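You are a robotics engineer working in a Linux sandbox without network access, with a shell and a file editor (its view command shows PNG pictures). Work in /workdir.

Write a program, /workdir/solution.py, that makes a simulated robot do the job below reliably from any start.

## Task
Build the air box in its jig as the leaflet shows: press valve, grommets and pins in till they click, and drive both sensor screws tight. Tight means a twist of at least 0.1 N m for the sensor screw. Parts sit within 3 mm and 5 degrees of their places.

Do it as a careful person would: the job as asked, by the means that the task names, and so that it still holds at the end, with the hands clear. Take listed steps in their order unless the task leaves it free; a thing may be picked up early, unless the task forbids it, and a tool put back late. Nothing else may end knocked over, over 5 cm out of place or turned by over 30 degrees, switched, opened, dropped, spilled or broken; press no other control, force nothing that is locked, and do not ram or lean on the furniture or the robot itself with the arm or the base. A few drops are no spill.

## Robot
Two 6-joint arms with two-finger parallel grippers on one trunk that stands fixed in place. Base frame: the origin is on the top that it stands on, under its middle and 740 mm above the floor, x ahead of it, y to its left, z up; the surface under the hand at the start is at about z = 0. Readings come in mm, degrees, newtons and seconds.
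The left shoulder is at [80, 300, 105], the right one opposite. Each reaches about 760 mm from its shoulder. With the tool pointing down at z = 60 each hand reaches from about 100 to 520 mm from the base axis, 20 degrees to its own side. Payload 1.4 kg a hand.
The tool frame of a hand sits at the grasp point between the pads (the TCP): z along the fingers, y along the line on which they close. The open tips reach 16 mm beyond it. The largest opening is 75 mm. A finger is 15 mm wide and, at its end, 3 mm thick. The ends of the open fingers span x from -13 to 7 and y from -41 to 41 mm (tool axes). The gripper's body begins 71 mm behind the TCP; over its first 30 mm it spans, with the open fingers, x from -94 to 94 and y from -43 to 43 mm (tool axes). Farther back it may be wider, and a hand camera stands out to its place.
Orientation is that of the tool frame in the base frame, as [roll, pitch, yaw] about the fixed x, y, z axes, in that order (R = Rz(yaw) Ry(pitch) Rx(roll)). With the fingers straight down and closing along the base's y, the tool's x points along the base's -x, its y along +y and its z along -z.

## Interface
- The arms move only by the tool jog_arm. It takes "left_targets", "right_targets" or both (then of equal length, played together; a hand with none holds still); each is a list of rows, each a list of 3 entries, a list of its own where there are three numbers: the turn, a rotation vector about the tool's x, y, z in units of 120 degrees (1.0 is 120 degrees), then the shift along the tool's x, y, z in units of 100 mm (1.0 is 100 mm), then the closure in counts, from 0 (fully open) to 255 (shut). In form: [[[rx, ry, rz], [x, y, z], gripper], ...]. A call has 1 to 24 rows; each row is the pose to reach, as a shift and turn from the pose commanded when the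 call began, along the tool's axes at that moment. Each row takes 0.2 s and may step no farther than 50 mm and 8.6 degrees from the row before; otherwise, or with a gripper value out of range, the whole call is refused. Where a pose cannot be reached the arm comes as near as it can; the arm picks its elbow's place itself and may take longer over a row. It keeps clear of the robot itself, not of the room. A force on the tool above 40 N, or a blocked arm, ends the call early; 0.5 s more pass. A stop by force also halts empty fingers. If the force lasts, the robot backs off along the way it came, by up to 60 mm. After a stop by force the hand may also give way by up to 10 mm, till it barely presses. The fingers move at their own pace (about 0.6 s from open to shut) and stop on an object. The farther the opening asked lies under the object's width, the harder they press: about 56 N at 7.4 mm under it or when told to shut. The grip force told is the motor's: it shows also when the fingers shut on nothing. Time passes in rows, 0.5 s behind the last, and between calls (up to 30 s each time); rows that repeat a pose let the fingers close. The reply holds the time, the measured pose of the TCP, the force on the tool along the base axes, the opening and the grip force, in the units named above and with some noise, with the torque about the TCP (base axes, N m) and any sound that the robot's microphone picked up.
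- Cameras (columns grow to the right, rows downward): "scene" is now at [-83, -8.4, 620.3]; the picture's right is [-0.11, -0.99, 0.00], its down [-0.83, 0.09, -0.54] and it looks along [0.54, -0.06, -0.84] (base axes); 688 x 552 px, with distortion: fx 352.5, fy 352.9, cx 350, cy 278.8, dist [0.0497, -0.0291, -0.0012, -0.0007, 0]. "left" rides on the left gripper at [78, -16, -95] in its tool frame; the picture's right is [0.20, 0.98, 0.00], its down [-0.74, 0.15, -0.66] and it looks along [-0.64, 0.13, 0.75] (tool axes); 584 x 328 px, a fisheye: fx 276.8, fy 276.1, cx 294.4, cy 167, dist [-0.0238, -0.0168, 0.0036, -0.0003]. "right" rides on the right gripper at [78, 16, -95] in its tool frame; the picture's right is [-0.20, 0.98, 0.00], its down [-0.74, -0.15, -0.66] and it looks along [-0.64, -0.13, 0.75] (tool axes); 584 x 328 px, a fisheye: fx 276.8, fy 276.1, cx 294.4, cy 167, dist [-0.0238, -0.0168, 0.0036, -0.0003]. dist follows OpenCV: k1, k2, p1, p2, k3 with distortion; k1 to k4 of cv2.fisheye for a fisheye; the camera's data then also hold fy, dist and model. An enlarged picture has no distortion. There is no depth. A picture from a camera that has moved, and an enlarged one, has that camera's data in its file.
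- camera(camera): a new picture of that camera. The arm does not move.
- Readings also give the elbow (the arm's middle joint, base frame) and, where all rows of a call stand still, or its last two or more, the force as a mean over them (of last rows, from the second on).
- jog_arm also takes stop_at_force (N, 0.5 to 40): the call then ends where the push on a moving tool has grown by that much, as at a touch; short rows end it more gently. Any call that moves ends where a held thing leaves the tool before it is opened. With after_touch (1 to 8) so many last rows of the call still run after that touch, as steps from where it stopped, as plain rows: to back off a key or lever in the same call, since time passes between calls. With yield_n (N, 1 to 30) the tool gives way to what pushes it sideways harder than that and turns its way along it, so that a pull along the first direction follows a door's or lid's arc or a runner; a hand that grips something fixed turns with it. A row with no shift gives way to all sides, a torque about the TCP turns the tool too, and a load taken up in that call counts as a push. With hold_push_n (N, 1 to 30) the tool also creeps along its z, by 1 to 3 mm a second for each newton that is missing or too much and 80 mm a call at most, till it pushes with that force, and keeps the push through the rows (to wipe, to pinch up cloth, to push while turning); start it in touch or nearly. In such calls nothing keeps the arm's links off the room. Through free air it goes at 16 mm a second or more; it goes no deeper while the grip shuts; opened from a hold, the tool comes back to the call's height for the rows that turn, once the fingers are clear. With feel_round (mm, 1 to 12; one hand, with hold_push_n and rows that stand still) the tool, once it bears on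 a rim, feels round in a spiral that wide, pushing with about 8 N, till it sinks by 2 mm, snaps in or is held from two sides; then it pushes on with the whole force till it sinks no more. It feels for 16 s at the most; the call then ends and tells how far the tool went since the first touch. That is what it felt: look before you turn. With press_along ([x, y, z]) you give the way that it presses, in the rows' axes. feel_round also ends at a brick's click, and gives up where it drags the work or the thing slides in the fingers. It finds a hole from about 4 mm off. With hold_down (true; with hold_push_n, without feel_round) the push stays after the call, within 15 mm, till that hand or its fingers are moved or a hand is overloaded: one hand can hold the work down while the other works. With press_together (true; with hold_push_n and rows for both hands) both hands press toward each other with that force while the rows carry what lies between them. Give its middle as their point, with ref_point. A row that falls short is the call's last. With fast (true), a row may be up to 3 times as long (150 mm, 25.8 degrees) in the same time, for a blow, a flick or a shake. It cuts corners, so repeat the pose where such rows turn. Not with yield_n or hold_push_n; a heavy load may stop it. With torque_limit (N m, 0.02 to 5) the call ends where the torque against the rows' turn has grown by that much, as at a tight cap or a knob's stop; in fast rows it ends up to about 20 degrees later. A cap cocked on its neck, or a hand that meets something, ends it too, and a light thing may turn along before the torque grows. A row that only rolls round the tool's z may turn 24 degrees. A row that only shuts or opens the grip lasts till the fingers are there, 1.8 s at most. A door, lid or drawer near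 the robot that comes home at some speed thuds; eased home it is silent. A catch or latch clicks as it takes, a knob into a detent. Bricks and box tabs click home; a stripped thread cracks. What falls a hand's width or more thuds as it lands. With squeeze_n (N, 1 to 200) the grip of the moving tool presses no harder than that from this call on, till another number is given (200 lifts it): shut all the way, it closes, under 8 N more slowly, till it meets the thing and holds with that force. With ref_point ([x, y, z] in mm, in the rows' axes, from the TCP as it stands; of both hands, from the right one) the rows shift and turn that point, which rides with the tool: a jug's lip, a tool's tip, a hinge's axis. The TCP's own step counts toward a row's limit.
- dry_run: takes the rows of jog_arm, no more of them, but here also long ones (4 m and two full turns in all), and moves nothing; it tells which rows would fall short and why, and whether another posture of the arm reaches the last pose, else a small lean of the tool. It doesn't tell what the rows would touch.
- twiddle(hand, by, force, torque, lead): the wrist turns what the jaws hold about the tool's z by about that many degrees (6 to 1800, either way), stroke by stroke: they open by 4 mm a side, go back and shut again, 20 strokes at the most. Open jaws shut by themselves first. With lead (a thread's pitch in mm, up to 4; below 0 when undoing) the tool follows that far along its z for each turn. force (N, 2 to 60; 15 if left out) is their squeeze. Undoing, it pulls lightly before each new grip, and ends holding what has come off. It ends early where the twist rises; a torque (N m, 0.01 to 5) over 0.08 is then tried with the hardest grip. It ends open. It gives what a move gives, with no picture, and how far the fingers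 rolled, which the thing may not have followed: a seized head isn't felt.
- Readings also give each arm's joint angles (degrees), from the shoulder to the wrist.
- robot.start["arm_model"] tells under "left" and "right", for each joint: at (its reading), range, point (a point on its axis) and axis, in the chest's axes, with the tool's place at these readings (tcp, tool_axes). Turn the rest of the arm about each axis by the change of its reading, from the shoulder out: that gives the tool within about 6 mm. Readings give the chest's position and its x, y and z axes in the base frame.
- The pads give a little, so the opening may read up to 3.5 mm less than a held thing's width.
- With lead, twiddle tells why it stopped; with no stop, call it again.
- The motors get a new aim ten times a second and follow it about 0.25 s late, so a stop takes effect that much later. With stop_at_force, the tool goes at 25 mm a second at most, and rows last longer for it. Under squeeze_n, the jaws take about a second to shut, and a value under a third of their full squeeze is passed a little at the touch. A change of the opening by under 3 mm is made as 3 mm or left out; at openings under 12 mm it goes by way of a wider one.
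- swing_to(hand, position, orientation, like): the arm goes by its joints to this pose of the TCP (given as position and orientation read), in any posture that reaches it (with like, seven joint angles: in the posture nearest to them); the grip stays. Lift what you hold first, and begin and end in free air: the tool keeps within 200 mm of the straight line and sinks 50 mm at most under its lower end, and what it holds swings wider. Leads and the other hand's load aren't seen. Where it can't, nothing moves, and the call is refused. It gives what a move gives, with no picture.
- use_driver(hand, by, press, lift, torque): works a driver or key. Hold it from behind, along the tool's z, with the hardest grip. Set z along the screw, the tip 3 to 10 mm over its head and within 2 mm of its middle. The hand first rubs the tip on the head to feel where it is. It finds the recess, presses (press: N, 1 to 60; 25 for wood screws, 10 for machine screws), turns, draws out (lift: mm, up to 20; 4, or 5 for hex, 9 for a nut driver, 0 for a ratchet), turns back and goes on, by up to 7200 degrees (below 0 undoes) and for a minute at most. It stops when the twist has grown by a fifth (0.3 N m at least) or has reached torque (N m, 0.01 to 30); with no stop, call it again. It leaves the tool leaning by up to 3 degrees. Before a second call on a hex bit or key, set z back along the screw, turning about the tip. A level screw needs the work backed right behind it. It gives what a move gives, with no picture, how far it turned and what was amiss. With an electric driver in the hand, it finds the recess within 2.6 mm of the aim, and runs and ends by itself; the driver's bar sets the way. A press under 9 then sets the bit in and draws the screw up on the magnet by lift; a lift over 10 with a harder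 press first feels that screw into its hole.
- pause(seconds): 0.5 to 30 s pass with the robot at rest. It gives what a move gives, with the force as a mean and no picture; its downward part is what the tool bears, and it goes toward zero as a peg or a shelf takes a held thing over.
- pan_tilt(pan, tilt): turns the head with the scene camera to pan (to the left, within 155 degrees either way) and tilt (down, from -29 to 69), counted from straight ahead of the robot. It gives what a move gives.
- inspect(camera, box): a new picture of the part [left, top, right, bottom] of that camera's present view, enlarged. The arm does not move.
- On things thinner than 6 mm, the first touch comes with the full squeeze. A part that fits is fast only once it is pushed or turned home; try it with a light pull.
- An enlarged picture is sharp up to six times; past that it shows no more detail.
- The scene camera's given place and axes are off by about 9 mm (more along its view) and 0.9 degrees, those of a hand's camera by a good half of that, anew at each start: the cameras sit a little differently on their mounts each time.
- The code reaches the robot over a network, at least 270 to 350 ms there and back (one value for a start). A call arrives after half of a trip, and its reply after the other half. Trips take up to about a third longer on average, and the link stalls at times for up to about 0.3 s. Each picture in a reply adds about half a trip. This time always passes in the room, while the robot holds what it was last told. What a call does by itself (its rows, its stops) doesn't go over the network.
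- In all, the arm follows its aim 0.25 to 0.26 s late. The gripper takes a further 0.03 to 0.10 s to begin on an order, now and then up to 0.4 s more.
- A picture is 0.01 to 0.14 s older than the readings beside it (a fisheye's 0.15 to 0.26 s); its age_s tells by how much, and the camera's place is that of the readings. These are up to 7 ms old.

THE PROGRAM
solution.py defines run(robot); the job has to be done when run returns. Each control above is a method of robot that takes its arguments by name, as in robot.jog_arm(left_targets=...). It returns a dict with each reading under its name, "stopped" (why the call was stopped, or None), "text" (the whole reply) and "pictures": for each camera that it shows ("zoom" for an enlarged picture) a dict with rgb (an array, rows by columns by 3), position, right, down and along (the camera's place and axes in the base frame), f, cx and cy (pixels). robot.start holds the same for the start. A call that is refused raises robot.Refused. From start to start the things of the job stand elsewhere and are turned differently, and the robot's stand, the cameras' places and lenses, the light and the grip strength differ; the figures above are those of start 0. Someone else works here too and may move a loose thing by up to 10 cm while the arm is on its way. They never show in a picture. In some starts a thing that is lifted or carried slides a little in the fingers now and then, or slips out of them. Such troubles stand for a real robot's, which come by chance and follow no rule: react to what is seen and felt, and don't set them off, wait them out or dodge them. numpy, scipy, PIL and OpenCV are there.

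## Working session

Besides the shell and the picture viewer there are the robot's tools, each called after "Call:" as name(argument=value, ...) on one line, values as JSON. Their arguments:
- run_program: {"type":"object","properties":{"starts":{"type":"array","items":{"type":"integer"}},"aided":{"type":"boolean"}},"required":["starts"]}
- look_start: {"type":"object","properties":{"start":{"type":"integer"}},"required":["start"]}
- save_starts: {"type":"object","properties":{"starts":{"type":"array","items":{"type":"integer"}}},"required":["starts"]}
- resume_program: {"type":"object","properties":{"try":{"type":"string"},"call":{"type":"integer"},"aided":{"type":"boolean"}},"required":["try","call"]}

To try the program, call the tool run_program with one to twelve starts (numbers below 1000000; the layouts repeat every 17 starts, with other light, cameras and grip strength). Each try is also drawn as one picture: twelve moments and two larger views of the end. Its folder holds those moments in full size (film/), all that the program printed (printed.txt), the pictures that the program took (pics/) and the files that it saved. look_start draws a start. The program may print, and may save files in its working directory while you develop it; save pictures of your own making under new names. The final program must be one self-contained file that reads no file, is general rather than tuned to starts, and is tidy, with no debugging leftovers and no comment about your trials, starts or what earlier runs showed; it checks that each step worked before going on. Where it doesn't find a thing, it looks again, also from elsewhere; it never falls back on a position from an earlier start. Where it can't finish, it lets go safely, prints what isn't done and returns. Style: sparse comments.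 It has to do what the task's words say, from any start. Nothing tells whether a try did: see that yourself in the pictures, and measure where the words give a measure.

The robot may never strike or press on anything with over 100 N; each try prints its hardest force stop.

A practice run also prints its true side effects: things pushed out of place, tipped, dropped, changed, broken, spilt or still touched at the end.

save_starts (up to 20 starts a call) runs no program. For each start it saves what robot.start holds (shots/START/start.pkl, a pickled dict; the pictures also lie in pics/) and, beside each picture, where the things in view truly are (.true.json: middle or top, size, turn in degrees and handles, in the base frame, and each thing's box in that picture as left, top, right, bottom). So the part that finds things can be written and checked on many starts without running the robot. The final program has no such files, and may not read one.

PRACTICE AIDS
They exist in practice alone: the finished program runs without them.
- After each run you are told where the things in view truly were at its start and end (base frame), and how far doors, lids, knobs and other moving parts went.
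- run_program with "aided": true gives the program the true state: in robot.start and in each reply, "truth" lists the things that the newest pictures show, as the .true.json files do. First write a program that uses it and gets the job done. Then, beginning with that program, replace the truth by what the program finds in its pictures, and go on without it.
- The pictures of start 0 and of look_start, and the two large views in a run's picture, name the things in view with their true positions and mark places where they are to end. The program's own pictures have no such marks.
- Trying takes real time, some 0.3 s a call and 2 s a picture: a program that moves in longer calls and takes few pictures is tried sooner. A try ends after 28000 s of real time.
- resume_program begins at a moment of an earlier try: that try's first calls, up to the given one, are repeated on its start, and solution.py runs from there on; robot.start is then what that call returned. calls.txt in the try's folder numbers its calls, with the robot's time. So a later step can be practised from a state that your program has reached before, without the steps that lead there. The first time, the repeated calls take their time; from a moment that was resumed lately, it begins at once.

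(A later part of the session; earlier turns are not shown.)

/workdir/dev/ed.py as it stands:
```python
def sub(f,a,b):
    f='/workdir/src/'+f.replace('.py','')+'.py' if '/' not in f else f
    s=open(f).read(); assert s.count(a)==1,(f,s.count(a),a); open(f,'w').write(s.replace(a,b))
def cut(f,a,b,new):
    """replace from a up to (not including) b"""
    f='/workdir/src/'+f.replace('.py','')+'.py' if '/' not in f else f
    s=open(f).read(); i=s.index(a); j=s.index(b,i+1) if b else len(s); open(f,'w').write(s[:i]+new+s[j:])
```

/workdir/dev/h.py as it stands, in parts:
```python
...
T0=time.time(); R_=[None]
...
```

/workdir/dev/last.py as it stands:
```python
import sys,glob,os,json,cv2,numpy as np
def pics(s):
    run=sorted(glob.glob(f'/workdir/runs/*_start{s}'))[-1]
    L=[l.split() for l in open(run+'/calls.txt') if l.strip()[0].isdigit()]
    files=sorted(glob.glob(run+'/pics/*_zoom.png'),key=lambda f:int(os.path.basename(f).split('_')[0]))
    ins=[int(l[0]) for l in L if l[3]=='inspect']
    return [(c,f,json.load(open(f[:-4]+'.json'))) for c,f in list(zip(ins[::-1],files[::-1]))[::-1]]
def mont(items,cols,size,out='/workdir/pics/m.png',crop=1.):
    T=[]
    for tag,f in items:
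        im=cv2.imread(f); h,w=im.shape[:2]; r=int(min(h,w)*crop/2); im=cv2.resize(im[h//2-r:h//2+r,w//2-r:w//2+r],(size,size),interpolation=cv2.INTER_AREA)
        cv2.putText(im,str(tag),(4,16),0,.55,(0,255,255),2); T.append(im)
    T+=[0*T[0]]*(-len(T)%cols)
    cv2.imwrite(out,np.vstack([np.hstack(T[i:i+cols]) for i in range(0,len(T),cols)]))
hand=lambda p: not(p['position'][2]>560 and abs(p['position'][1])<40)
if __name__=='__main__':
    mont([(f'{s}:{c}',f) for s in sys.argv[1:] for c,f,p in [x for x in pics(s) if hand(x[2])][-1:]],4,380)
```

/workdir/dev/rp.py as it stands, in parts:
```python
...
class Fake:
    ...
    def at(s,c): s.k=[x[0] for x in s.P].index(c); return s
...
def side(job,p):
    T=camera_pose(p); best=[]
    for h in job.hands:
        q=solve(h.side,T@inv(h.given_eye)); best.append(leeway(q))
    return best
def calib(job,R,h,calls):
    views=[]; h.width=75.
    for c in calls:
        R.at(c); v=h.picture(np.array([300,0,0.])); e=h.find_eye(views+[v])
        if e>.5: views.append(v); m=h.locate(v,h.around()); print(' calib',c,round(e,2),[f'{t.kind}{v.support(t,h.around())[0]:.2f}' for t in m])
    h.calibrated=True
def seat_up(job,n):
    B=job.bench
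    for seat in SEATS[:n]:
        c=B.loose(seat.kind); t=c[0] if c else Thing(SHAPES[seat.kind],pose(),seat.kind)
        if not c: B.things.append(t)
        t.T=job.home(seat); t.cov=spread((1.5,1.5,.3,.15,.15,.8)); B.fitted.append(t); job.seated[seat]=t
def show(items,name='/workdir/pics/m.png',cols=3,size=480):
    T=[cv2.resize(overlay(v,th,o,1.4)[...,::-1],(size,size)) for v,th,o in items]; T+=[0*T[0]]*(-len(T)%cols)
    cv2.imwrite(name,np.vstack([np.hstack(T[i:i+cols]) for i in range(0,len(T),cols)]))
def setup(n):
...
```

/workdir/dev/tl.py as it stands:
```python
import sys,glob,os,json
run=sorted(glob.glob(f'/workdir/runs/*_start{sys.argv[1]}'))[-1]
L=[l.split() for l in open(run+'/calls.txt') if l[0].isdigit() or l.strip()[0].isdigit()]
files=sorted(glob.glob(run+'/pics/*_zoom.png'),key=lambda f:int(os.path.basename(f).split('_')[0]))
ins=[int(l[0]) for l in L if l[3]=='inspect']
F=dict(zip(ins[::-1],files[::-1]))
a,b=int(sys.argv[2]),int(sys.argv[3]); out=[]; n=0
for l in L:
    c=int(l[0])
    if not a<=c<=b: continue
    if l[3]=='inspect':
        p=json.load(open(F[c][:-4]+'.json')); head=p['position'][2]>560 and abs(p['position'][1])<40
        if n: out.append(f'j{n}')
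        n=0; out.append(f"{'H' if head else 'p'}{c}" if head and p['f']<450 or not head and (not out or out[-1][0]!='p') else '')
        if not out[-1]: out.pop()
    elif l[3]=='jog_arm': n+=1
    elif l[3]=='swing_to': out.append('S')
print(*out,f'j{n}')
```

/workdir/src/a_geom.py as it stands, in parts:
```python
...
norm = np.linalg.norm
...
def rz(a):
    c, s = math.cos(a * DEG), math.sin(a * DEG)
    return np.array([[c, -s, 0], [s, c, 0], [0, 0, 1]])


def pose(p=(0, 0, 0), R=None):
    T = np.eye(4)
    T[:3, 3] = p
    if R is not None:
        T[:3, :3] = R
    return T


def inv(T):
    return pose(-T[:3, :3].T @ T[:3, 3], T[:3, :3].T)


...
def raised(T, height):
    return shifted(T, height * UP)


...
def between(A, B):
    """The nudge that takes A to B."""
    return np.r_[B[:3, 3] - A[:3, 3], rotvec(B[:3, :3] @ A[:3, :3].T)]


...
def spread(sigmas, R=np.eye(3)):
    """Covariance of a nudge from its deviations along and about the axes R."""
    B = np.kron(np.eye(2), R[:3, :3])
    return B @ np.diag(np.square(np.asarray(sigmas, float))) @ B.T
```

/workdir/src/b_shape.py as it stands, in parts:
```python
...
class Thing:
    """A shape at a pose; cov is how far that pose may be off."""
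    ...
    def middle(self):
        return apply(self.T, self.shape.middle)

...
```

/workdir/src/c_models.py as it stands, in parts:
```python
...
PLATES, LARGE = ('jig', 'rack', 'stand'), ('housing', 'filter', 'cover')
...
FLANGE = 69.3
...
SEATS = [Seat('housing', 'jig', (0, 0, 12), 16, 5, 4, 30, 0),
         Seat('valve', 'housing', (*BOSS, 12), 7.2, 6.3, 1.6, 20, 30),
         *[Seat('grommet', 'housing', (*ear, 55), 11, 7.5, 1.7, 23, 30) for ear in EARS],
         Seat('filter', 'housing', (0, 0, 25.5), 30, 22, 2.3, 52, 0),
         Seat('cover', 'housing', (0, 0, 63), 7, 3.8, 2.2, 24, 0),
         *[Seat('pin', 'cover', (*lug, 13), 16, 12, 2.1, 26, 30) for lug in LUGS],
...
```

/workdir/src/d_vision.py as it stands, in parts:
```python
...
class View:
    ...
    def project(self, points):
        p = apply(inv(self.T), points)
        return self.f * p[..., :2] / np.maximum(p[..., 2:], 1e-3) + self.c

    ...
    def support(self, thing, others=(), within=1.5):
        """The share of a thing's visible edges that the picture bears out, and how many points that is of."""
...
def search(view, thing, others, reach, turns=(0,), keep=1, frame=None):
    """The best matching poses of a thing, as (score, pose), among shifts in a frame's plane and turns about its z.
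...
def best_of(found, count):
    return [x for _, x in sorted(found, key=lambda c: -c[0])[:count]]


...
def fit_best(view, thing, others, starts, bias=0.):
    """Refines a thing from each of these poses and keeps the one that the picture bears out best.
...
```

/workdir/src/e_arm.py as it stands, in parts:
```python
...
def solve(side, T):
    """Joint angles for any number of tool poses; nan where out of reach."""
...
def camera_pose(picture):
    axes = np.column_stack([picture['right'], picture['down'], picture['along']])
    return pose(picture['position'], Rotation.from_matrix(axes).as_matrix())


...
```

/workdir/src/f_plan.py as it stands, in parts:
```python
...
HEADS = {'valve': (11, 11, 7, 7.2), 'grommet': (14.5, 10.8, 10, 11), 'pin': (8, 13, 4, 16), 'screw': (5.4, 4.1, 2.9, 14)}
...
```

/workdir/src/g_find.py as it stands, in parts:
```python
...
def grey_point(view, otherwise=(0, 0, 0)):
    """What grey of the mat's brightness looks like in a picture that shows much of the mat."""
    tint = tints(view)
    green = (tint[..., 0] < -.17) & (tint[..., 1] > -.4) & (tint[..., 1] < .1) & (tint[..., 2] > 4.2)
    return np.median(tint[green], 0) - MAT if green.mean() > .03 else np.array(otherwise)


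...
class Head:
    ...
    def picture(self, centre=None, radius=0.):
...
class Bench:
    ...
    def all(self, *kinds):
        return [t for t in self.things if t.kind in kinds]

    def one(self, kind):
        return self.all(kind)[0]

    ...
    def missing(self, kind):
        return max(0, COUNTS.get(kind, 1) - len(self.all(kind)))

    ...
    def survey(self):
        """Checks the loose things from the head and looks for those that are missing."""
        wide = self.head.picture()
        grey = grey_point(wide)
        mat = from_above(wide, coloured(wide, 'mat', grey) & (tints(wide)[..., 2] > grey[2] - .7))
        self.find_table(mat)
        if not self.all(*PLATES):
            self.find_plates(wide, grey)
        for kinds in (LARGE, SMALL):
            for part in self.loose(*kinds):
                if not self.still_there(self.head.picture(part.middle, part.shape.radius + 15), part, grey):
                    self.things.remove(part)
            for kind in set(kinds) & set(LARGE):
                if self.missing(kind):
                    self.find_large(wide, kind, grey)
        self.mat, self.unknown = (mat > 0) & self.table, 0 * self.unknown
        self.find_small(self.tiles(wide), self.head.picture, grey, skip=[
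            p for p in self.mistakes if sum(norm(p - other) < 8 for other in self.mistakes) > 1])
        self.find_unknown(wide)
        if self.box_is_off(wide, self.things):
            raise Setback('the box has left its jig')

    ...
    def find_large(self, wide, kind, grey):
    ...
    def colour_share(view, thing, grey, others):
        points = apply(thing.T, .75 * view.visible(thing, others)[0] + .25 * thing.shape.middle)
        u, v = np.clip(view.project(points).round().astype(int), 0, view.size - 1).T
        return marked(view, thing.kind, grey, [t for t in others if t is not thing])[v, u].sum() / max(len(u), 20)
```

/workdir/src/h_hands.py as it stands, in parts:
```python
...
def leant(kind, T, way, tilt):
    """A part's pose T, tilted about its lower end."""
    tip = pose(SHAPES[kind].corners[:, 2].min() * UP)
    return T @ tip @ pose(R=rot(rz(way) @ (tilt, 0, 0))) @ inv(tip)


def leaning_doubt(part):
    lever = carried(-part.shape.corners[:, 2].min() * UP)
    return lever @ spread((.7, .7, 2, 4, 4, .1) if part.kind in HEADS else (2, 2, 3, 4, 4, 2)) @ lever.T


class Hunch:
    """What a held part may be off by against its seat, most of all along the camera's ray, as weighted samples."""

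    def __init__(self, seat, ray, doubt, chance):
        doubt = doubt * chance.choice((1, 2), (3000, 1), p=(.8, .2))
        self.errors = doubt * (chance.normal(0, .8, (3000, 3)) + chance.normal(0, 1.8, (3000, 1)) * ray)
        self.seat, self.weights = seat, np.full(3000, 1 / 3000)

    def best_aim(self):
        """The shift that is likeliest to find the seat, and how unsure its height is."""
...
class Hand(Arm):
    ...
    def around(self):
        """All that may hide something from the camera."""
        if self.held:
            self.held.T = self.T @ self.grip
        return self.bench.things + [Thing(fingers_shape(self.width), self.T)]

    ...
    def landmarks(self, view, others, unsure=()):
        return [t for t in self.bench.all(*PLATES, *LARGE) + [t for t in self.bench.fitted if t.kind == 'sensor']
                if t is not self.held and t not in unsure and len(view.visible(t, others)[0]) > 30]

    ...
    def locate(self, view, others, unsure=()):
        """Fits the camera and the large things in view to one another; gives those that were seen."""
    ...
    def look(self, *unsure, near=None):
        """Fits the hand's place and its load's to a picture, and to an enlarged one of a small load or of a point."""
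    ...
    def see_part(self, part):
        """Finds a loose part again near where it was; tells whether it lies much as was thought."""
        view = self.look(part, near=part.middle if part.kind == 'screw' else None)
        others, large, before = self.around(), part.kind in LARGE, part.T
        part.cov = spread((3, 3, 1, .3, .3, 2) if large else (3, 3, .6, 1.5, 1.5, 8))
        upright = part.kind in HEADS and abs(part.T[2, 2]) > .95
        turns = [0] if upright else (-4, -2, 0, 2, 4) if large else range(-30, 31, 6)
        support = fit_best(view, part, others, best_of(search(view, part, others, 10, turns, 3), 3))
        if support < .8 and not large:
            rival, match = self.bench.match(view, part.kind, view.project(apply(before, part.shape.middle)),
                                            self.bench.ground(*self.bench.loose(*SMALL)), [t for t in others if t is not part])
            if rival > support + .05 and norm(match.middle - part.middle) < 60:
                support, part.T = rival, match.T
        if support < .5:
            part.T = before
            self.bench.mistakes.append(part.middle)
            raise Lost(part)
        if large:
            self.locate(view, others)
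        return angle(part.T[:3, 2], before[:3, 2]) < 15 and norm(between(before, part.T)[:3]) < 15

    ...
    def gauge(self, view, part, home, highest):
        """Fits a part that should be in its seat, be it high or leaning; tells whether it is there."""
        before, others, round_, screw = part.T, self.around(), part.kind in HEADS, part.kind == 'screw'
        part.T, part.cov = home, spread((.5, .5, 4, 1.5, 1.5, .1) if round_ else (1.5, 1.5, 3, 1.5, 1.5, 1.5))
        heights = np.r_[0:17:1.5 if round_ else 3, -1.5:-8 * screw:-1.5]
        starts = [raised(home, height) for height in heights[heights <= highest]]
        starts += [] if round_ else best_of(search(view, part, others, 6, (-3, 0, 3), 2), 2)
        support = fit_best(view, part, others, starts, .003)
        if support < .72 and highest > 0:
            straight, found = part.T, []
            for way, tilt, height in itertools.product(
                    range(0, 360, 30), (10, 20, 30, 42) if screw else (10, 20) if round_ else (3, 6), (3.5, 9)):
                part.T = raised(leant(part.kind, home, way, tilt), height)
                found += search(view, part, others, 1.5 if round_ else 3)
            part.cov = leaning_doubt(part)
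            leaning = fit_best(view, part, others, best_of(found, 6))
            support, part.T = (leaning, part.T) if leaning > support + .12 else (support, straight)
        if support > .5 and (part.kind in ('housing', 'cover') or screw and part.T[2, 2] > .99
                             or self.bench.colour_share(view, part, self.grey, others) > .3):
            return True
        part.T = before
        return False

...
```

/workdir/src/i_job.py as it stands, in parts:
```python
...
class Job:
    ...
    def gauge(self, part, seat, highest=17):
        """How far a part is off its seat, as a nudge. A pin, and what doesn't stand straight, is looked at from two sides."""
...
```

View /workdir/pics/m.png

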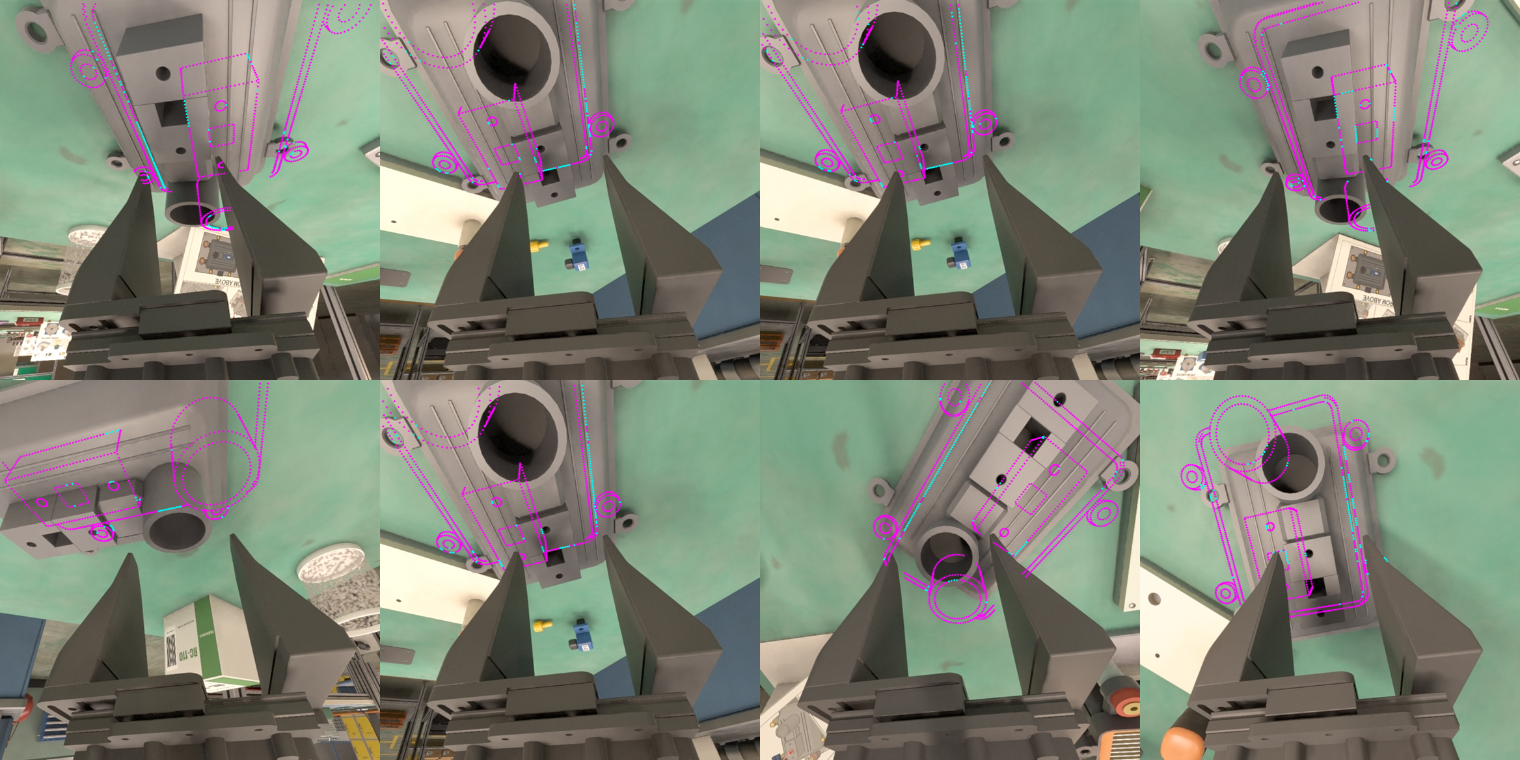

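```bash
cd /workdir/dev && cat > _t.py <<'E'
from rp import *
R,job,B=setup(236); h=job.hands[1]
calib(job,R,h,(74,79,83,87,91))
true=B.one('cover').T; seat_up(job,6)
items=[]; h.width=52.
for hc,c in ((449,445),(449,461),(465,477),(481,493),(497,509),(513,525),(529,541),(545,557)):
    B.things.remove(B.one('cover')) if B.all('cover') else 0
    R.at(hc); wide=B.head.picture(); B.find_large(wide,'cover',grey_point(wide)); cover=B.one('cover'); T0=cover.T
    R.at(c); x,P=h.x.copy(),h.P.copy()
    try: r=h.see_part(cover)
    except Lost as e: r=e
    R.at(c); v=h.picture(np.zeros(3)); print(c,between(true,T0).round(1),r,between(T0,cover.T).round(1),round(v.support(cover,h.around())[0],2),[t.kind for t in h.landmarks(v,h.around(),[cover])],flush=True)
    items.append((v,[Thing(cover.shape,cover.T)],h.around()[-1:])); h.x,h.P=x,P
show(items,cols=4,size=380)
E
export OPENBLAS_NUM_THREADS=1; python3 _t.py
```

```text
 calib 74 0.78 ['jig0.55', 'filter0.83']
 calib 79 1.0 ['jig0.82', 'stand0.94', 'filter0.77', 'cover0.85']
 calib 83 1.0 ['jig0.81', 'rack0.98', 'stand0.74', 'housing0.88', 'filter0.91', 'cover0.97']
 calib 87 0.99 ['jig0.78', 'stand0.90', 'filter0.79', 'cover0.86']
445 [  1.8 -39.8   2.9  -0.1   0.5  -0.7] the cover is not where it was [0. 0. 0. 0. 0. 0.] 0.14 ['jig']
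461 [  1.8 -39.8   2.9  -0.1   0.5  -0.7] the cover is not where it was [0. 0. 0. 0. 0. 0.] 0.15 ['stand']
477 [  1.8 -39.8   2.9  -0.1   0.5  -0.7] the cover is not where it was [0. 0. 0. 0. 0. 0.] 0.1 ['stand']
493 [  3.2 -40.4   1.7   0.2   0.2  -0.5] the cover is not where it was [0. 0. 0. 0. 0. 0.] 0.18 ['jig']
509 [  1.7 -39.8   2.9  -0.1   0.5  -0.7] the cover is not where it was [0. 0. 0. 0. 0. 0.] 0.27 []
525 [  1.8 -39.9   2.8  -0.1   0.5  -0.7] the cover is not where it was [0. 0. 0. 0. 0. 0.] 0.14 ['stand']
541 [  1.8 -39.8   2.9  -0.1   0.5  -0.7] the cover is not where it was [0. 0. 0. 0. 0. 0.] 0.19 ['stand']
557 [  1.8 -39.8   2.8  -0.    0.5  -0.7] the cover is not where it was [0. 0. 0. 0. 0. 0.] 0.28 ['stand']
```

View /workdir/pics/m.png

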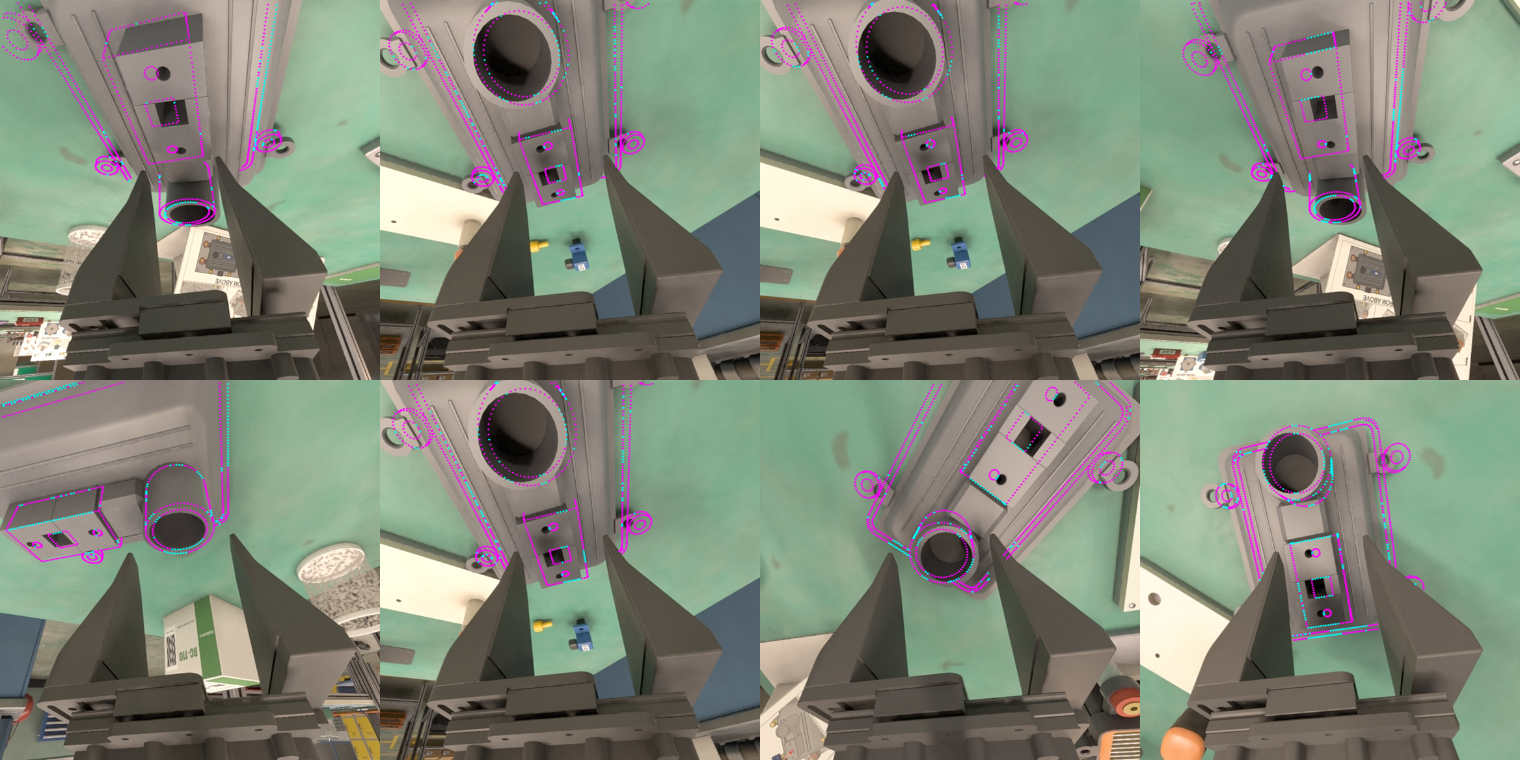

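```bash
cd /workdir/dev && cat > _t.py <<'E'
from rp import *
R,job,B=setup(236); h=job.hands[1]
calib(job,R,h,(74,79,83,87,91))
true=B.one('cover').T; seat_up(job,6)
items=[]; h.width=52.
B.things.remove(B.one('cover')); R.at(449); wide=B.head.picture(); B.find_large(wide,'cover',grey_point(wide)); cover=B.one('cover'); T0=cover.T
for c in (445,461,493,509,541,557):
    cover.T=T0; R.at(c); x,P=h.x.copy(),h.P.copy(); v=h.look(cover); o=h.around(); t0=time.time()
    cover.cov=spread((4,4,4,3,3,2))
    s=fit_best(v,cover,o,best_of(search(v,cover,o,10,(-4,-2,0,2,4),3),3)); a=cover.T; t1=time.time()
    found=[]
    for way,tilt,up in itertools.product(range(0,360,45),(3,7),(-4,0,4)):
        cover.T=raised(leant('cover',T0,way,tilt),up); found+=search(v,cover,o,10)
    s2=fit_best(v,cover,o,best_of(found,6))
    print(c,round(s,2),between(true,a).round(1),round(s2,2),between(true,cover.T).round(1),round(t1-t0,1),round(time.time()-t1,1),flush=True); h.x,h.P=x,P
E
cat > _u.py <<'E'
from rp import *
R,job,B=setup(226); h=job.hands[0]
calib(job,R,h,(51,55,59,62))
seat_up(job,5); h.width=30.
for c in (337,340,351,356,359):
    R.at(c); v=h.picture(np.zeros(3)); print(c,round(v.f),[f'{t.kind}{v.support(t,h.around())[0]:.2f}' for t in h.locate(v,h.around())])
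f=B.one('filter'); seat=SEATS[5]; items=[]
for c in (406,409,429,432):
    home=job.home(seat)@pose(R=rz(180)); f.T=home; R.at(c); x,P=h.x.copy(),h.P.copy(); v=h.look(f); o=h.around(); t0=time.time()
    r=h.gauge(v,f,home,17); print(c,'old',r,between(home,f.T).round(1),round(v.support(f,o)[0],2),round(time.time()-t0,1)); t0=time.time()
    found=[]
    for way,tilt,up in itertools.product(range(0,360,45),(4,9,15),(5,12,20)):
        f.T=raised(leant('filter',home,way,tilt),up); found+=search(v,f,o,10)
    f.cov=leaning_doubt(f); s=fit_best(v,f,o,best_of(found,6))
    print('   new',round(s,2),between(home,f.T).round(1),f.middle.round(1),round(B.colour_share(v,f,h.grey,o),2),round(time.time()-t0,1),flush=True); h.x,h.P=x,P
    items.append((v,[Thing(f.shape,f.T),B.one('housing')],h.around()[-1:]+[Thing(f.shape,f.T)]))
show(items,cols=4,size=380)
E
export OPENBLAS_NUM_THREADS=1; (python3 _t.py > /tmp/a.txt 2>&1 & python3 _u.py > /tmp/b.txt 2>&1; wait); grep -v calib /tmp/a.txt; cat /tmp/b.txt
```

```text
445 0.36 [ -0.5 -35.2   3.   -0.    0.4  -0.9] 0.56 [ -1.3 -33.2   4.    2.    0.9  -0.9] 0.1 0.5
461 0.44 [ -3.1 -35.6   3.6   0.6   0.9  -0.8] 0.86 [ -5.4 -31.5   5.3   3.7   3.5  -0.7] 0.2 0.5
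493 0.46 [ -1.9 -35.8   3.3   0.5   0.7  -0.9] 0.84 [ -5.7 -32.7   6.6   3.9   3.5  -0.9] 0.1 0.5
509 0.45 [ -1.2 -39.    4.5   0.5   0.6  -0.3] 0.87 [ -5.  -33.9   5.9   3.8   3.6  -0.9] 0.2 0.4
541 0.44 [ -1.7 -36.7   3.8  -0.6   0.5  -1. ] 0.55 [ -3.9 -33.3   4.1   2.4   2.4  -1.1] 0.2 0.5
557 0.66 [ -2.3 -34.5   4.6   1.1   1.5  -0.9] 0.63 [ -4.  -32.3   5.2   2.9   2.9  -0.9] 0.2 0.4
 calib 51 0.95 ['jig0.76', 'rack0.93', 'housing0.82']
 calib 55 1.0 ['jig0.90', 'stand1.00', 'filter0.90', 'cover0.75']
 calib 59 1.0 ['jig0.82', 'stand0.94', 'cover0.76']
 calib 62 0.91 ['jig0.99', 'rack0.94', 'housing0.77']
337 351 ['jig0.60', 'rack0.97', 'housing0.74']
340 351 []
351 351 ['rack0.93']
356 351 ['jig0.65', 'stand0.91', 'housing0.62', 'filter0.88', 'cover0.78']
359 351 ['jig0.90', 'stand0.92', 'housing0.65', 'filter0.77', 'cover0.79']
406 old False [0. 0. 0. 0. 0. 0.] 0.24 0.6
   new 0.7 [  1.2  11.7  12.1 -10.3  -0.1   0.5] [337.3 217.   77.6] 0.77 0.7
409 old False [0. 0. 0. 0. 0. 0.] 0.13 0.6
   new 0.7 [  2.1   5.2  12.2 -10.6  -0.2   0.4] [337.8 210.5  77.9] 0.81 0.6
429 old False [0. 0. 0. 0. 0. 0.] 0.24 0.6
   new 0.64 [ 2.6  0.8 12.3 -9.1 -0.9  0.7] [338.  205.4  78.1] 0.77 0.7
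432 old False [0. 0. 0. 0. 0. 0.] 0.15 0.6
   new 0.67 [ 1.6  4.4 12.6 -9.5 -0.2  0.6] [337.1 209.   78.4] 0.82 0.7
```

View /workdir/pics/m.png

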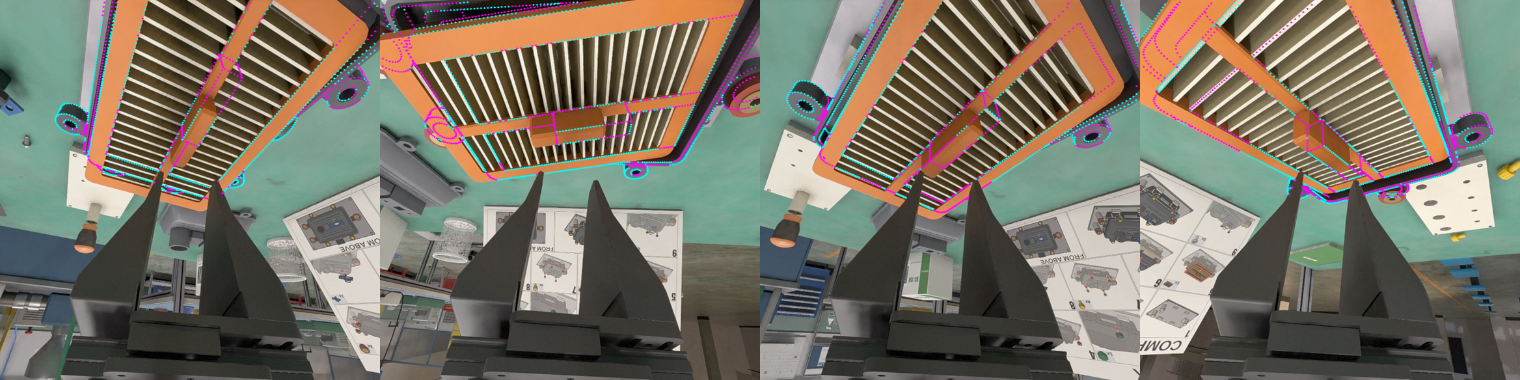

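```bash
cd /workdir/dev && cat > _e.py <<'E'
from ed import *
sub('h_hands',"""class Hunch:
""",'''def fit_leaning(view, part, others, T, support):
    """Lets a part lean or ride high at T, if the picture bears that out much better; gives the support."""
    straight, cov, large, found = part.T, part.cov, part.kind in LARGE, []
    tilts = (10, 20, 30, 42) if part.kind == 'screw' else (10, 20) if part.kind in HEADS else (3, 7, 12)[:2 + large]
    for way, tilt, height in itertools.product(range(0, 360, 30), tilts, (0, 7, 14, 22) if large else (3.5, 9)):
        part.T = raised(leant(part.kind, T, way, tilt), height)
        found += search(view, part, others, 16 if large else 1.5 if part.kind in HEADS else 3)
    part.cov = leaning_doubt(part)
    leaning = fit_best(view, part, others, best_of(found, 6))
    for _ in range(2 * large):
        # Pleats and ribs look alike all along.
        leaning = fit_best(view, part, others, [part.T @ pose((along, 0, 0)) for along in range(-24, 25, 4)])
    if leaning > support + .12:
        return leaning
    part.T, part.cov = straight, cov
    return support


class Hunch:
''')
cut('h_hands',"            straight, found = part.T, []\n            for way, tilt, height in itertools.product(\n","        if support > .5 and (part.kind in ('housing', 'cover')","            support = fit_leaning(view, part, others, home, support)\n")
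sub('h_hands',"""        if support < .8 and not large:
""","""        if support < .65 and large:
            support = fit_leaning(view, part, others, before, support)
        if support < .8 and not large:
""")
sub('g_find',"""            for kind in set(kinds) & set(LARGE):
                if self.missing(kind):
                    self.find_large(wide, kind, grey)
""","""            for kind in filter(self.missing, kinds if kinds is LARGE else ()):
                self.find_large(wide, kind, grey)
""")
E
python3 _e.py; sed -n '/    def gauge/,/    def tool_for/p' ../src/h_hands.py; cat > _t.py <<'E'
from rp import *
R,job,B=setup(236); h=job.hands[1]
calib(job,R,h,(74,79,83,87,91))
true=B.one('cover').T; seat_up(job,6)
items=[]; h.width=52.
B.things.remove(B.one('cover')); R.at(449); wide=B.head.picture(); B.find_large(wide,'cover',grey_point(wide)); cover=B.one('cover'); T0=cover.T
for c in (445,461,493,509,541,557):
    cover.T=T0; R.at(c); x,P=h.x.copy(),h.P.copy(); t0=time.time()
    try: r=h.see_part(cover)
    except Lost as e: r=e
    R.at(c); v=h.picture(np.zeros(3))
    print(c,r,round(v.support(cover,h.around())[0],2),between(true,cover.T).round(1),round(time.time()-t0,1),flush=True); h.x,h.P=x,P
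E
cat > _u.py <<'E'
from rp import *
R,job,B=setup(226); h=job.hands[0]
calib(job,R,h,(51,55,59,62))
seat_up(job,5); h.width=30.
for c in (337,340,351,356,359):
    R.at(c); v=h.picture(np.zeros(3)); h.locate(v,h.around())
f=B.one('filter'); seat=SEATS[5]; items=[]
for c in (406,409,429,432):
  for flip in (180,0):
    home=job.home(seat)@pose(R=rz(flip)); f.T=home; R.at(c); x,P=h.x.copy(),h.P.copy(); v=h.look(f); o=h.around(); t0=time.time()
    r=h.gauge(v,f,home,17); print(c,r,between(home,f.T).round(1),f.middle.round(1),round(v.support(f,o)[0],2),round(time.time()-t0,1)); h.x,h.P=x,P
  items.append((v,[Thing(f.shape,f.T),B.one('housing')],h.around()[-1:]+[Thing(f.shape,f.T)]))
show(items,cols=4,size=380)
E
export OPENBLAS_NUM_THREADS=1; (python3 _t.py > /tmp/a.txt 2>&1 & python3 _u.py > /tmp/b.txt 2>&1; wait); grep -hv calib /tmp/a.txt /tmp/b.txt; python3 tl.py 231 0 130
```

```text
    def gauge(self, view, part, home, highest):
        """Fits a part that should be in its seat, be it high or leaning; tells whether it is there."""
        before, others, round_, screw = part.T, self.around(), part.kind in HEADS, part.kind == 'screw'
        part.T, part.cov = home, spread((.5, .5, 4, 1.5, 1.5, .1) if round_ else (1.5, 1.5, 3, 1.5, 1.5, 1.5))
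        heights = np.r_[0:17:1.5 if round_ else 3, -1.5:-8 * screw:-1.5]
        starts = [raised(home, height) for height in heights[heights <= highest]]
        starts += [] if round_ else best_of(search(view, part, others, 6, (-3, 0, 3), 2), 2)
        support = fit_best(view, part, others, starts, .003)
        if support < .72 and highest > 0:
            support = fit_leaning(view, part, others, home, support)
        if support > .5 and (part.kind in ('housing', 'cover') or screw and part.T[2, 2] > .99
                             or self.bench.colour_share(view, part, self.grey, others) > .3):
            return True
        part.T = before
        return False

    def tool_for(self, part, T, G, width, push=0., lift=30., slack=3.5, like=None):
445 True 0.55 [ -1.6 -33.7   4.3   1.6   1.   -0.9] 3.2
461 True 0.86 [ -5.5 -31.3   5.    4.    3.5  -0.6] 2.6
493 True 0.84 [ -5.8 -32.6   6.7   4.    3.5  -0.9] 2.7
509 True 0.87 [ -5.  -33.9   5.9   3.8   3.7  -0.9] 2.4
541 True 0.81 [ -5.6 -31.3   4.2   3.9   4.   -0.9] 2.9
557 True 0.83 [ -5.  -31.    4.6   3.9   3.7  -0.6] 2.6
406 True [  1.4 -11.5  16.3 -10.3  -0.    0.6] [337.5 193.7  81.9] 0.83 2.3
406 True [  1.6 -10.7  16.4 -10.6   0.    0.7] [337.4 194.6  82. ] 0.82 2.3
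409 True [  2.4 -10.5  15.  -10.2  -0.3   0.8] [337.9 194.5  80.8] 0.78 2.4
409 True [  2.6 -10.9  14.9 -10.2  -0.3   0.8] [338.  194.1  80.6] 0.77 2.4
429 True [  2.6 -11.1  15.3 -10.7  -0.7   0.5] [337.9 194.1  81. ] 0.81 2.4
429 True [  2.6 -11.1  15.3 -10.7  -0.7   0.5] [337.8 194.1  81. ] 0.81 2.4
432 True [  2.2  -7.3  14.4 -10.5  -0.7   0.5] [337.4 197.7  80.1] 0.8 2.4
432 True [  2.3  -9.3  14.7 -10.3  -0.8   0.7] [337.5 195.7  80.4] 0.81 2.4
S S j4 H9 j2 p60 j1 p63 j2 p67 j1 p70 j2 p74 j2 p79 j2 p84 j9 p94 j2 p98 j4 p103 j2 p107 j6 p114 j3 p120 j4 p126 j2 p130 j0
```

```bash
cd /workdir/dev && cat > _t.py <<'E'
from rp import *
R,job,B=setup(231)
for c,f,p in [x for x in R.P if byhand(x[2])][:9]: print(c,np.round(side(job,p)),round(p['f']),end='; ')
for c in (965,969,4134,4007): p=[x for x in R.P if x[0]==c][0][2]; print(c,np.round(side(job,p)),[solve(h.side,camera_pose(p)@inv(h.given_eye)).round() for h in job.hands])
E
python3 _t.py; grep -h "TEXT" ../runs/041_*/log.txt | grep -v "heard" | sed 's/^ *[0-9]* *TEXT//; s/[0-9][0-9.]*/N/g' | cut -c1-170 | sort | uniq -c | sort -rn | head -12; grep -h "turn_screw [lr]" ../runs/041_start{204,207,211,217}/log.txt | cut -c1-120 | head -30
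```

```text
60 [-99.  13.] 352; 63 [-43.  26.] 352; 67 [-99.   7.] 352; 70 [-99.   9.] 352; 74 [-24.  42.] 352; 75 [-24.  42.] 817; 79 [-99.  38.] 352; 80 [-99.  38.] 821; 84 [-99.   8.] 352; 965 [-99.   5.] [array([-53.,  nan,  nan,  nan,  14., -61.]), array([40., 20., 62., 83., -2.,  8.])]
969 [-99.   7.] [array([ -51.,   nan,   nan,   nan,   10., -128.]), array([ 44.,  19.,  69.,  81.,   5., -55.])]
4134 [-99.   6.] [array([-59.,  nan,  nan,  nan,   5.,  18.]), array([27., 12., 81., 82.,  4., 80.])]
4007 [-99.   9.] [array([-56.,  nan,  nan,  nan,  15., -49.]), array([34., 13., 72., 79., -6., 17.])]
      4  ['stopped in row N (left hand): the force on the tool passed its limit at N N (the readings are from after the stop); the commanded pose is now the measured one'] stoppe
      3  ['stopped in row N (right hand): the force on the tool passed its limit at N N (the readings are from after the stop); the commanded pose is now the measured one'] stopp
      3  ["right hand out of reach, approached as far as the arm can: row N (row N: the arm would meet the robot's body; short by N mm and N degrees)"] out of reach
      2  ['stopped in row N (right hand): the held thing left the tool; the commanded pose is now the measured one'] stopped in row N (right hand): the held thing left the tool; 
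      1  ['stopped in row N (right hand): the arm was blocked (hand on something outside); the commanded pose is now the measured one'] stopped in row N (right hand): the arm was
      1  ['stopped in row N (left hand): the arm was blocked (hand on something outside); the commanded pose is now the measured one'] stopped in row N (left hand): the arm was b
      1  ['every row is in reach'] it found no way there; nothing moved
      1  ["left hand out of reach, approached as far as the arm can: row N (row N: the arm would meet the robot's body; short by N mm and N degrees)"] out of reach
      1  ["left hand out of reach, approached as far as the arm can: row N (row N: the arm would meet the robot's body; short by N mm and N degrees)"] it found no way there; noth
 757   turn_screw right h 5.93 turn 800 window 40 push 5 tilt 4 lean -7
 811   turn_screw right h 3.57 turn 984.41 window 48 push 5 tilt 8 lean -8
 867   turn_screw right h 0.85 turn 806.83 window 36 push 5 tilt 7 lean -8
 919   turn_screw right h 0 turn 500 window 32 push 5 tilt 4 lean -8
 950   turn_screw right h 5.69 turn 800 window 68 push 5 tilt 2 lean -4
 988   turn_screw right h 3.46 turn 944.97 window 68 push 5 tilt 2 lean -4
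1033   turn_screw right h 0.78 turn 782.42 window 68 push 5 tilt 2 lean -4
 666   turn_screw left h 5.64 turn 800 window 56 push 5 tilt 0 lean 3
 710   turn_screw left h 3.45 turn 940.55 window 64 push 5 tilt 0 lean 0
 753   turn_screw left h 0.80 turn 789.06 window 48 push 5 tilt 0 lean 0
 793   turn_screw left h 5.77 turn 800 window 68 push 5 tilt 0 lean 0
 830   turn_screw left h 3.47 turn 950.33 window 68 push 5 tilt 0 lean 0
 874   turn_screw left h 0.86 turn 808.70 window 68 push 5 tilt 0 lean 0
 784   turn_screw right h 5.86 turn 800 window 40 push 5 tilt 7 lean -8
 838   turn_screw right h 3.72 turn 1038.86 window 40 push 5 tilt 4 lean -7
 904   turn_screw right h 0.61 turn 719.11 window 36 push 5 tilt 2 lean -8
 960   turn_screw right h 5.45 turn 800 window 68 push 5 tilt 2 lean -4
 998   turn_screw right h 3.51 turn 964.63 window 68 push 5 tilt 2 lean -4
1054   turn_screw right h 0.63 turn 725.87 window 68 push 5 tilt 2 lean -4
 831   turn_screw right h 5.72 turn 800 window 44 push 5 tilt 8 lean -8
 883   turn_screw right h 3.37 turn 912.51 window 44 push 5 tilt 8 lean -8
 939   turn_screw right h 0.90 turn 824.16 window 40 push 5 tilt 4 lean -7
 989   turn_screw right h 5.93 turn 800 window 68 push 5 tilt 2 lean -4
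1030   turn_screw right h 3.55 turn 977.92 window 68 push 5 tilt 2 lean -4
1078   turn_screw right h 0.65 turn 733.06 window 68 push 5 tilt 2 lean -4
1138   turn_screw right h 0 turn 500 window 68 push 5 tilt 2 lean -4
```

```bash
cd /workdir/dev && cat > _t.py <<'E'
from rp import *
R,job,B=setup(231); h=job.hands[1]
calib(job,R,h,(60,63,67,70)); print('eye',between(h.given_eye,h.eye).round(1))
seat_up(job,14); h.width=30.
P=[x for x in R.P if byhand(x[2]) and x[0]>880]
pairs=[(a,b) for a,b in zip(P,P[1:]) if b[0]==a[0]+1]
sel=pairs[:16]+pairs[16::(8 if sys.argv[1]=='a' else 1)] if sys.argv[1]=='a' else [p for p in pairs if p[0][0]>3700]
out=[]
for a,b in sel:
    k=pairs.index((a,b))
    q=solve(h.side,camera_pose(a[2])@inv(h.given_eye)); watch=-30<q[5]<50
    h.width=30. if watch else 15.8
    screws=[job.seated[s] for s in SEATS[12:]]
    R.at(a[0]); v=h.look(*screws,near=np.zeros(3))
    if not watch: out.append(f'({q[5]:.0f})'); continue
    res=[]
    for seat in SEATS[12:]:
        p=job.seated[seat]
        if norm(v.project(p.middle)-v.size/2)<v.size[1]/5:
            ok=h.gauge(v,p,job.home(seat),2); res.append(f'{"AB"[SEATS.index(seat)-12]}{between(job.home(seat),p.T)[2]+seat.at[2]-FLANGE:.1f}')
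    out.append(f'{a[0]}:'+'/'.join(res))
print(*out)
E
export OPENBLAS_NUM_THREADS=1; (python3 _t.py a > /tmp/a.txt 2>&1 & python3 _t.py b > /tmp/b.txt 2>&1; wait); grep -hv calib /tmp/a.txt /tmp/b.txt; python3 tl.py 231 3780 4200; for s in 227 228 229 230 232 233 234 235 236 237; do n=$(wc -l < ../runs/043_start$s/calls.txt); echo $s $(python3 tl.py $s $((n-370)) $n | sed 's/p[0-9]* j1 p[0-9]*/|/g'); done
```

```text
eye [-1.7 -1.1  4.7 -0.3  0.3 -0.1]
889:A0.9 (-50) 965:A-0.1 (-55) 990:A-0.1 (-54) 1016:A-0.0 (-50) 1050:A-0.1 (-54) 1076:A-0.1 (-54) 1101:A-0.1 (-54) 1126:A-0.0 (-54) 1152:A-0.1 1308:A-0.1 1415:A-0.2 1530:A-0.4 1644:A-0.1 1803:A-0.2 1924:A-0.5 2037:A-0.4 2162:A-0.4 2292:A-0.1 2428:A-0.1 2536:A-0.1 2642:A-0.1 2751:A-0.1 2863:A-0.0 3008:A-0.2 3123:A-0.2 3229:A-0.2 3332:A-0.1 3440:A-0.1 3543:A-0.1 3686:A-0.1 3818:A-0.1 (80) (82) (81) (80)
eye [-1.7 -1.1  4.7 -0.3  0.3 -0.1]
3716:A-0.3 (-54) 3744:A-0.1 (-51) 3771:A-0.1 (-51) 3818:A-0.1 (-50) 3863:A-0.1 3867:B5.9 (82) 3906:B3.7 (81) 3959:B0.7 (80) 4007:B-0.0 (80) 4035:B0.0 (81) 4057:B0.0 (81) 4089:B0.0 (82) 4130:B-0.1 (80) 4199:B0.1 (81) 4231:B0.0 (81) 4266:B-0.0 (81) 4306:B0.0 (82) 4334:B-0.1 (80) 4391:B0.0 (82) 4425:B-0.1 (80) 4446:B-0.1 (80) 4473:B-0.1
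S S j30 H3813 j3 p3818 j1 p3822 j38 p3863 j1 p3867 j1 p3871 j32 p3906 j1 p3910 j46 p3959 j1 p3963 S S j39 p4007 j1 p4011 S S j19 p4035 j1 p4039 S j14 p4057 j1 p4061 S S j23 p4089 j1 p4093 S S S j31 p4130 j1 p4134 S S S S j58 p4199 j0
227 j11 | j1 p765 j40 | j41 | j51 | j31 | j23 | j1 p990 j30 | j39 | j33 p1109 j3 H1115 j0
228 j30 | j37 | S j25 | j32 | S S S j32 | j16 | j1 p1052 j32 | j46 | j49 p1196 j3 H1202 j0
229 j4 p747 j7 p758 j6 p767 j8 p777 j2 | j19 | j6 p821 j49 | j53 p933 j2 p938 j42 | j1 p991 j32 | j37 | S j28 p1106 j3 H1112 j0
230 p955 j4 p960 j2 | j13 p984 j5 p993 j8 p1003 j2 | j38 | j1 p1060 j44 | j45 | j27 | j1 p1201 j30 | j38 | j33 p1319 j3 H1325 j0
232 j2 | j1 p779 j40 | j1 p830 j39 | S j60 | S j22 | j18 | j1 p1003 j31 | j46 | j35 p1132 j3 H1138 j0
233 j2 p671 j2 p676 j4 p682 j6 p692 j9 p703 j2 | j14 p728 j5 p737 j7 p746 j2 | j13 | j1 p778 j38 | j38 | j25 | j1 p904 j30 | j47 | j35 p1033 j3 H1039 j0
234 p790 j8 p799 j2 | j18 | j1 p836 j47 | j49 | j48 | j19 | j1 p1031 j33 | j43 | j30 p1154 j3 H1160 j0
235 p816 j2 p821 j7 p830 j2 | j24 | j6 p879 j45 | j48 | j39 | j1 p1036 j30 | j54 | j43 p1180 j3 H1186 j0
236 p930 j2 | j16 | j1 p965 j46 | j51 | j47 | j1 p1134 j31 | j44 | j43 | j18 p1294 j3 H1300 j0
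237 j5 p735 j2 | j14 p760 j5 p769 j7 p778 j3 p784 j4 | j9 p805 j2 | j12 | j1 p836 j41 | j46 | j23 | j1 p971 j31 | j41 | j34 p1094 j3 H1100 j0
```

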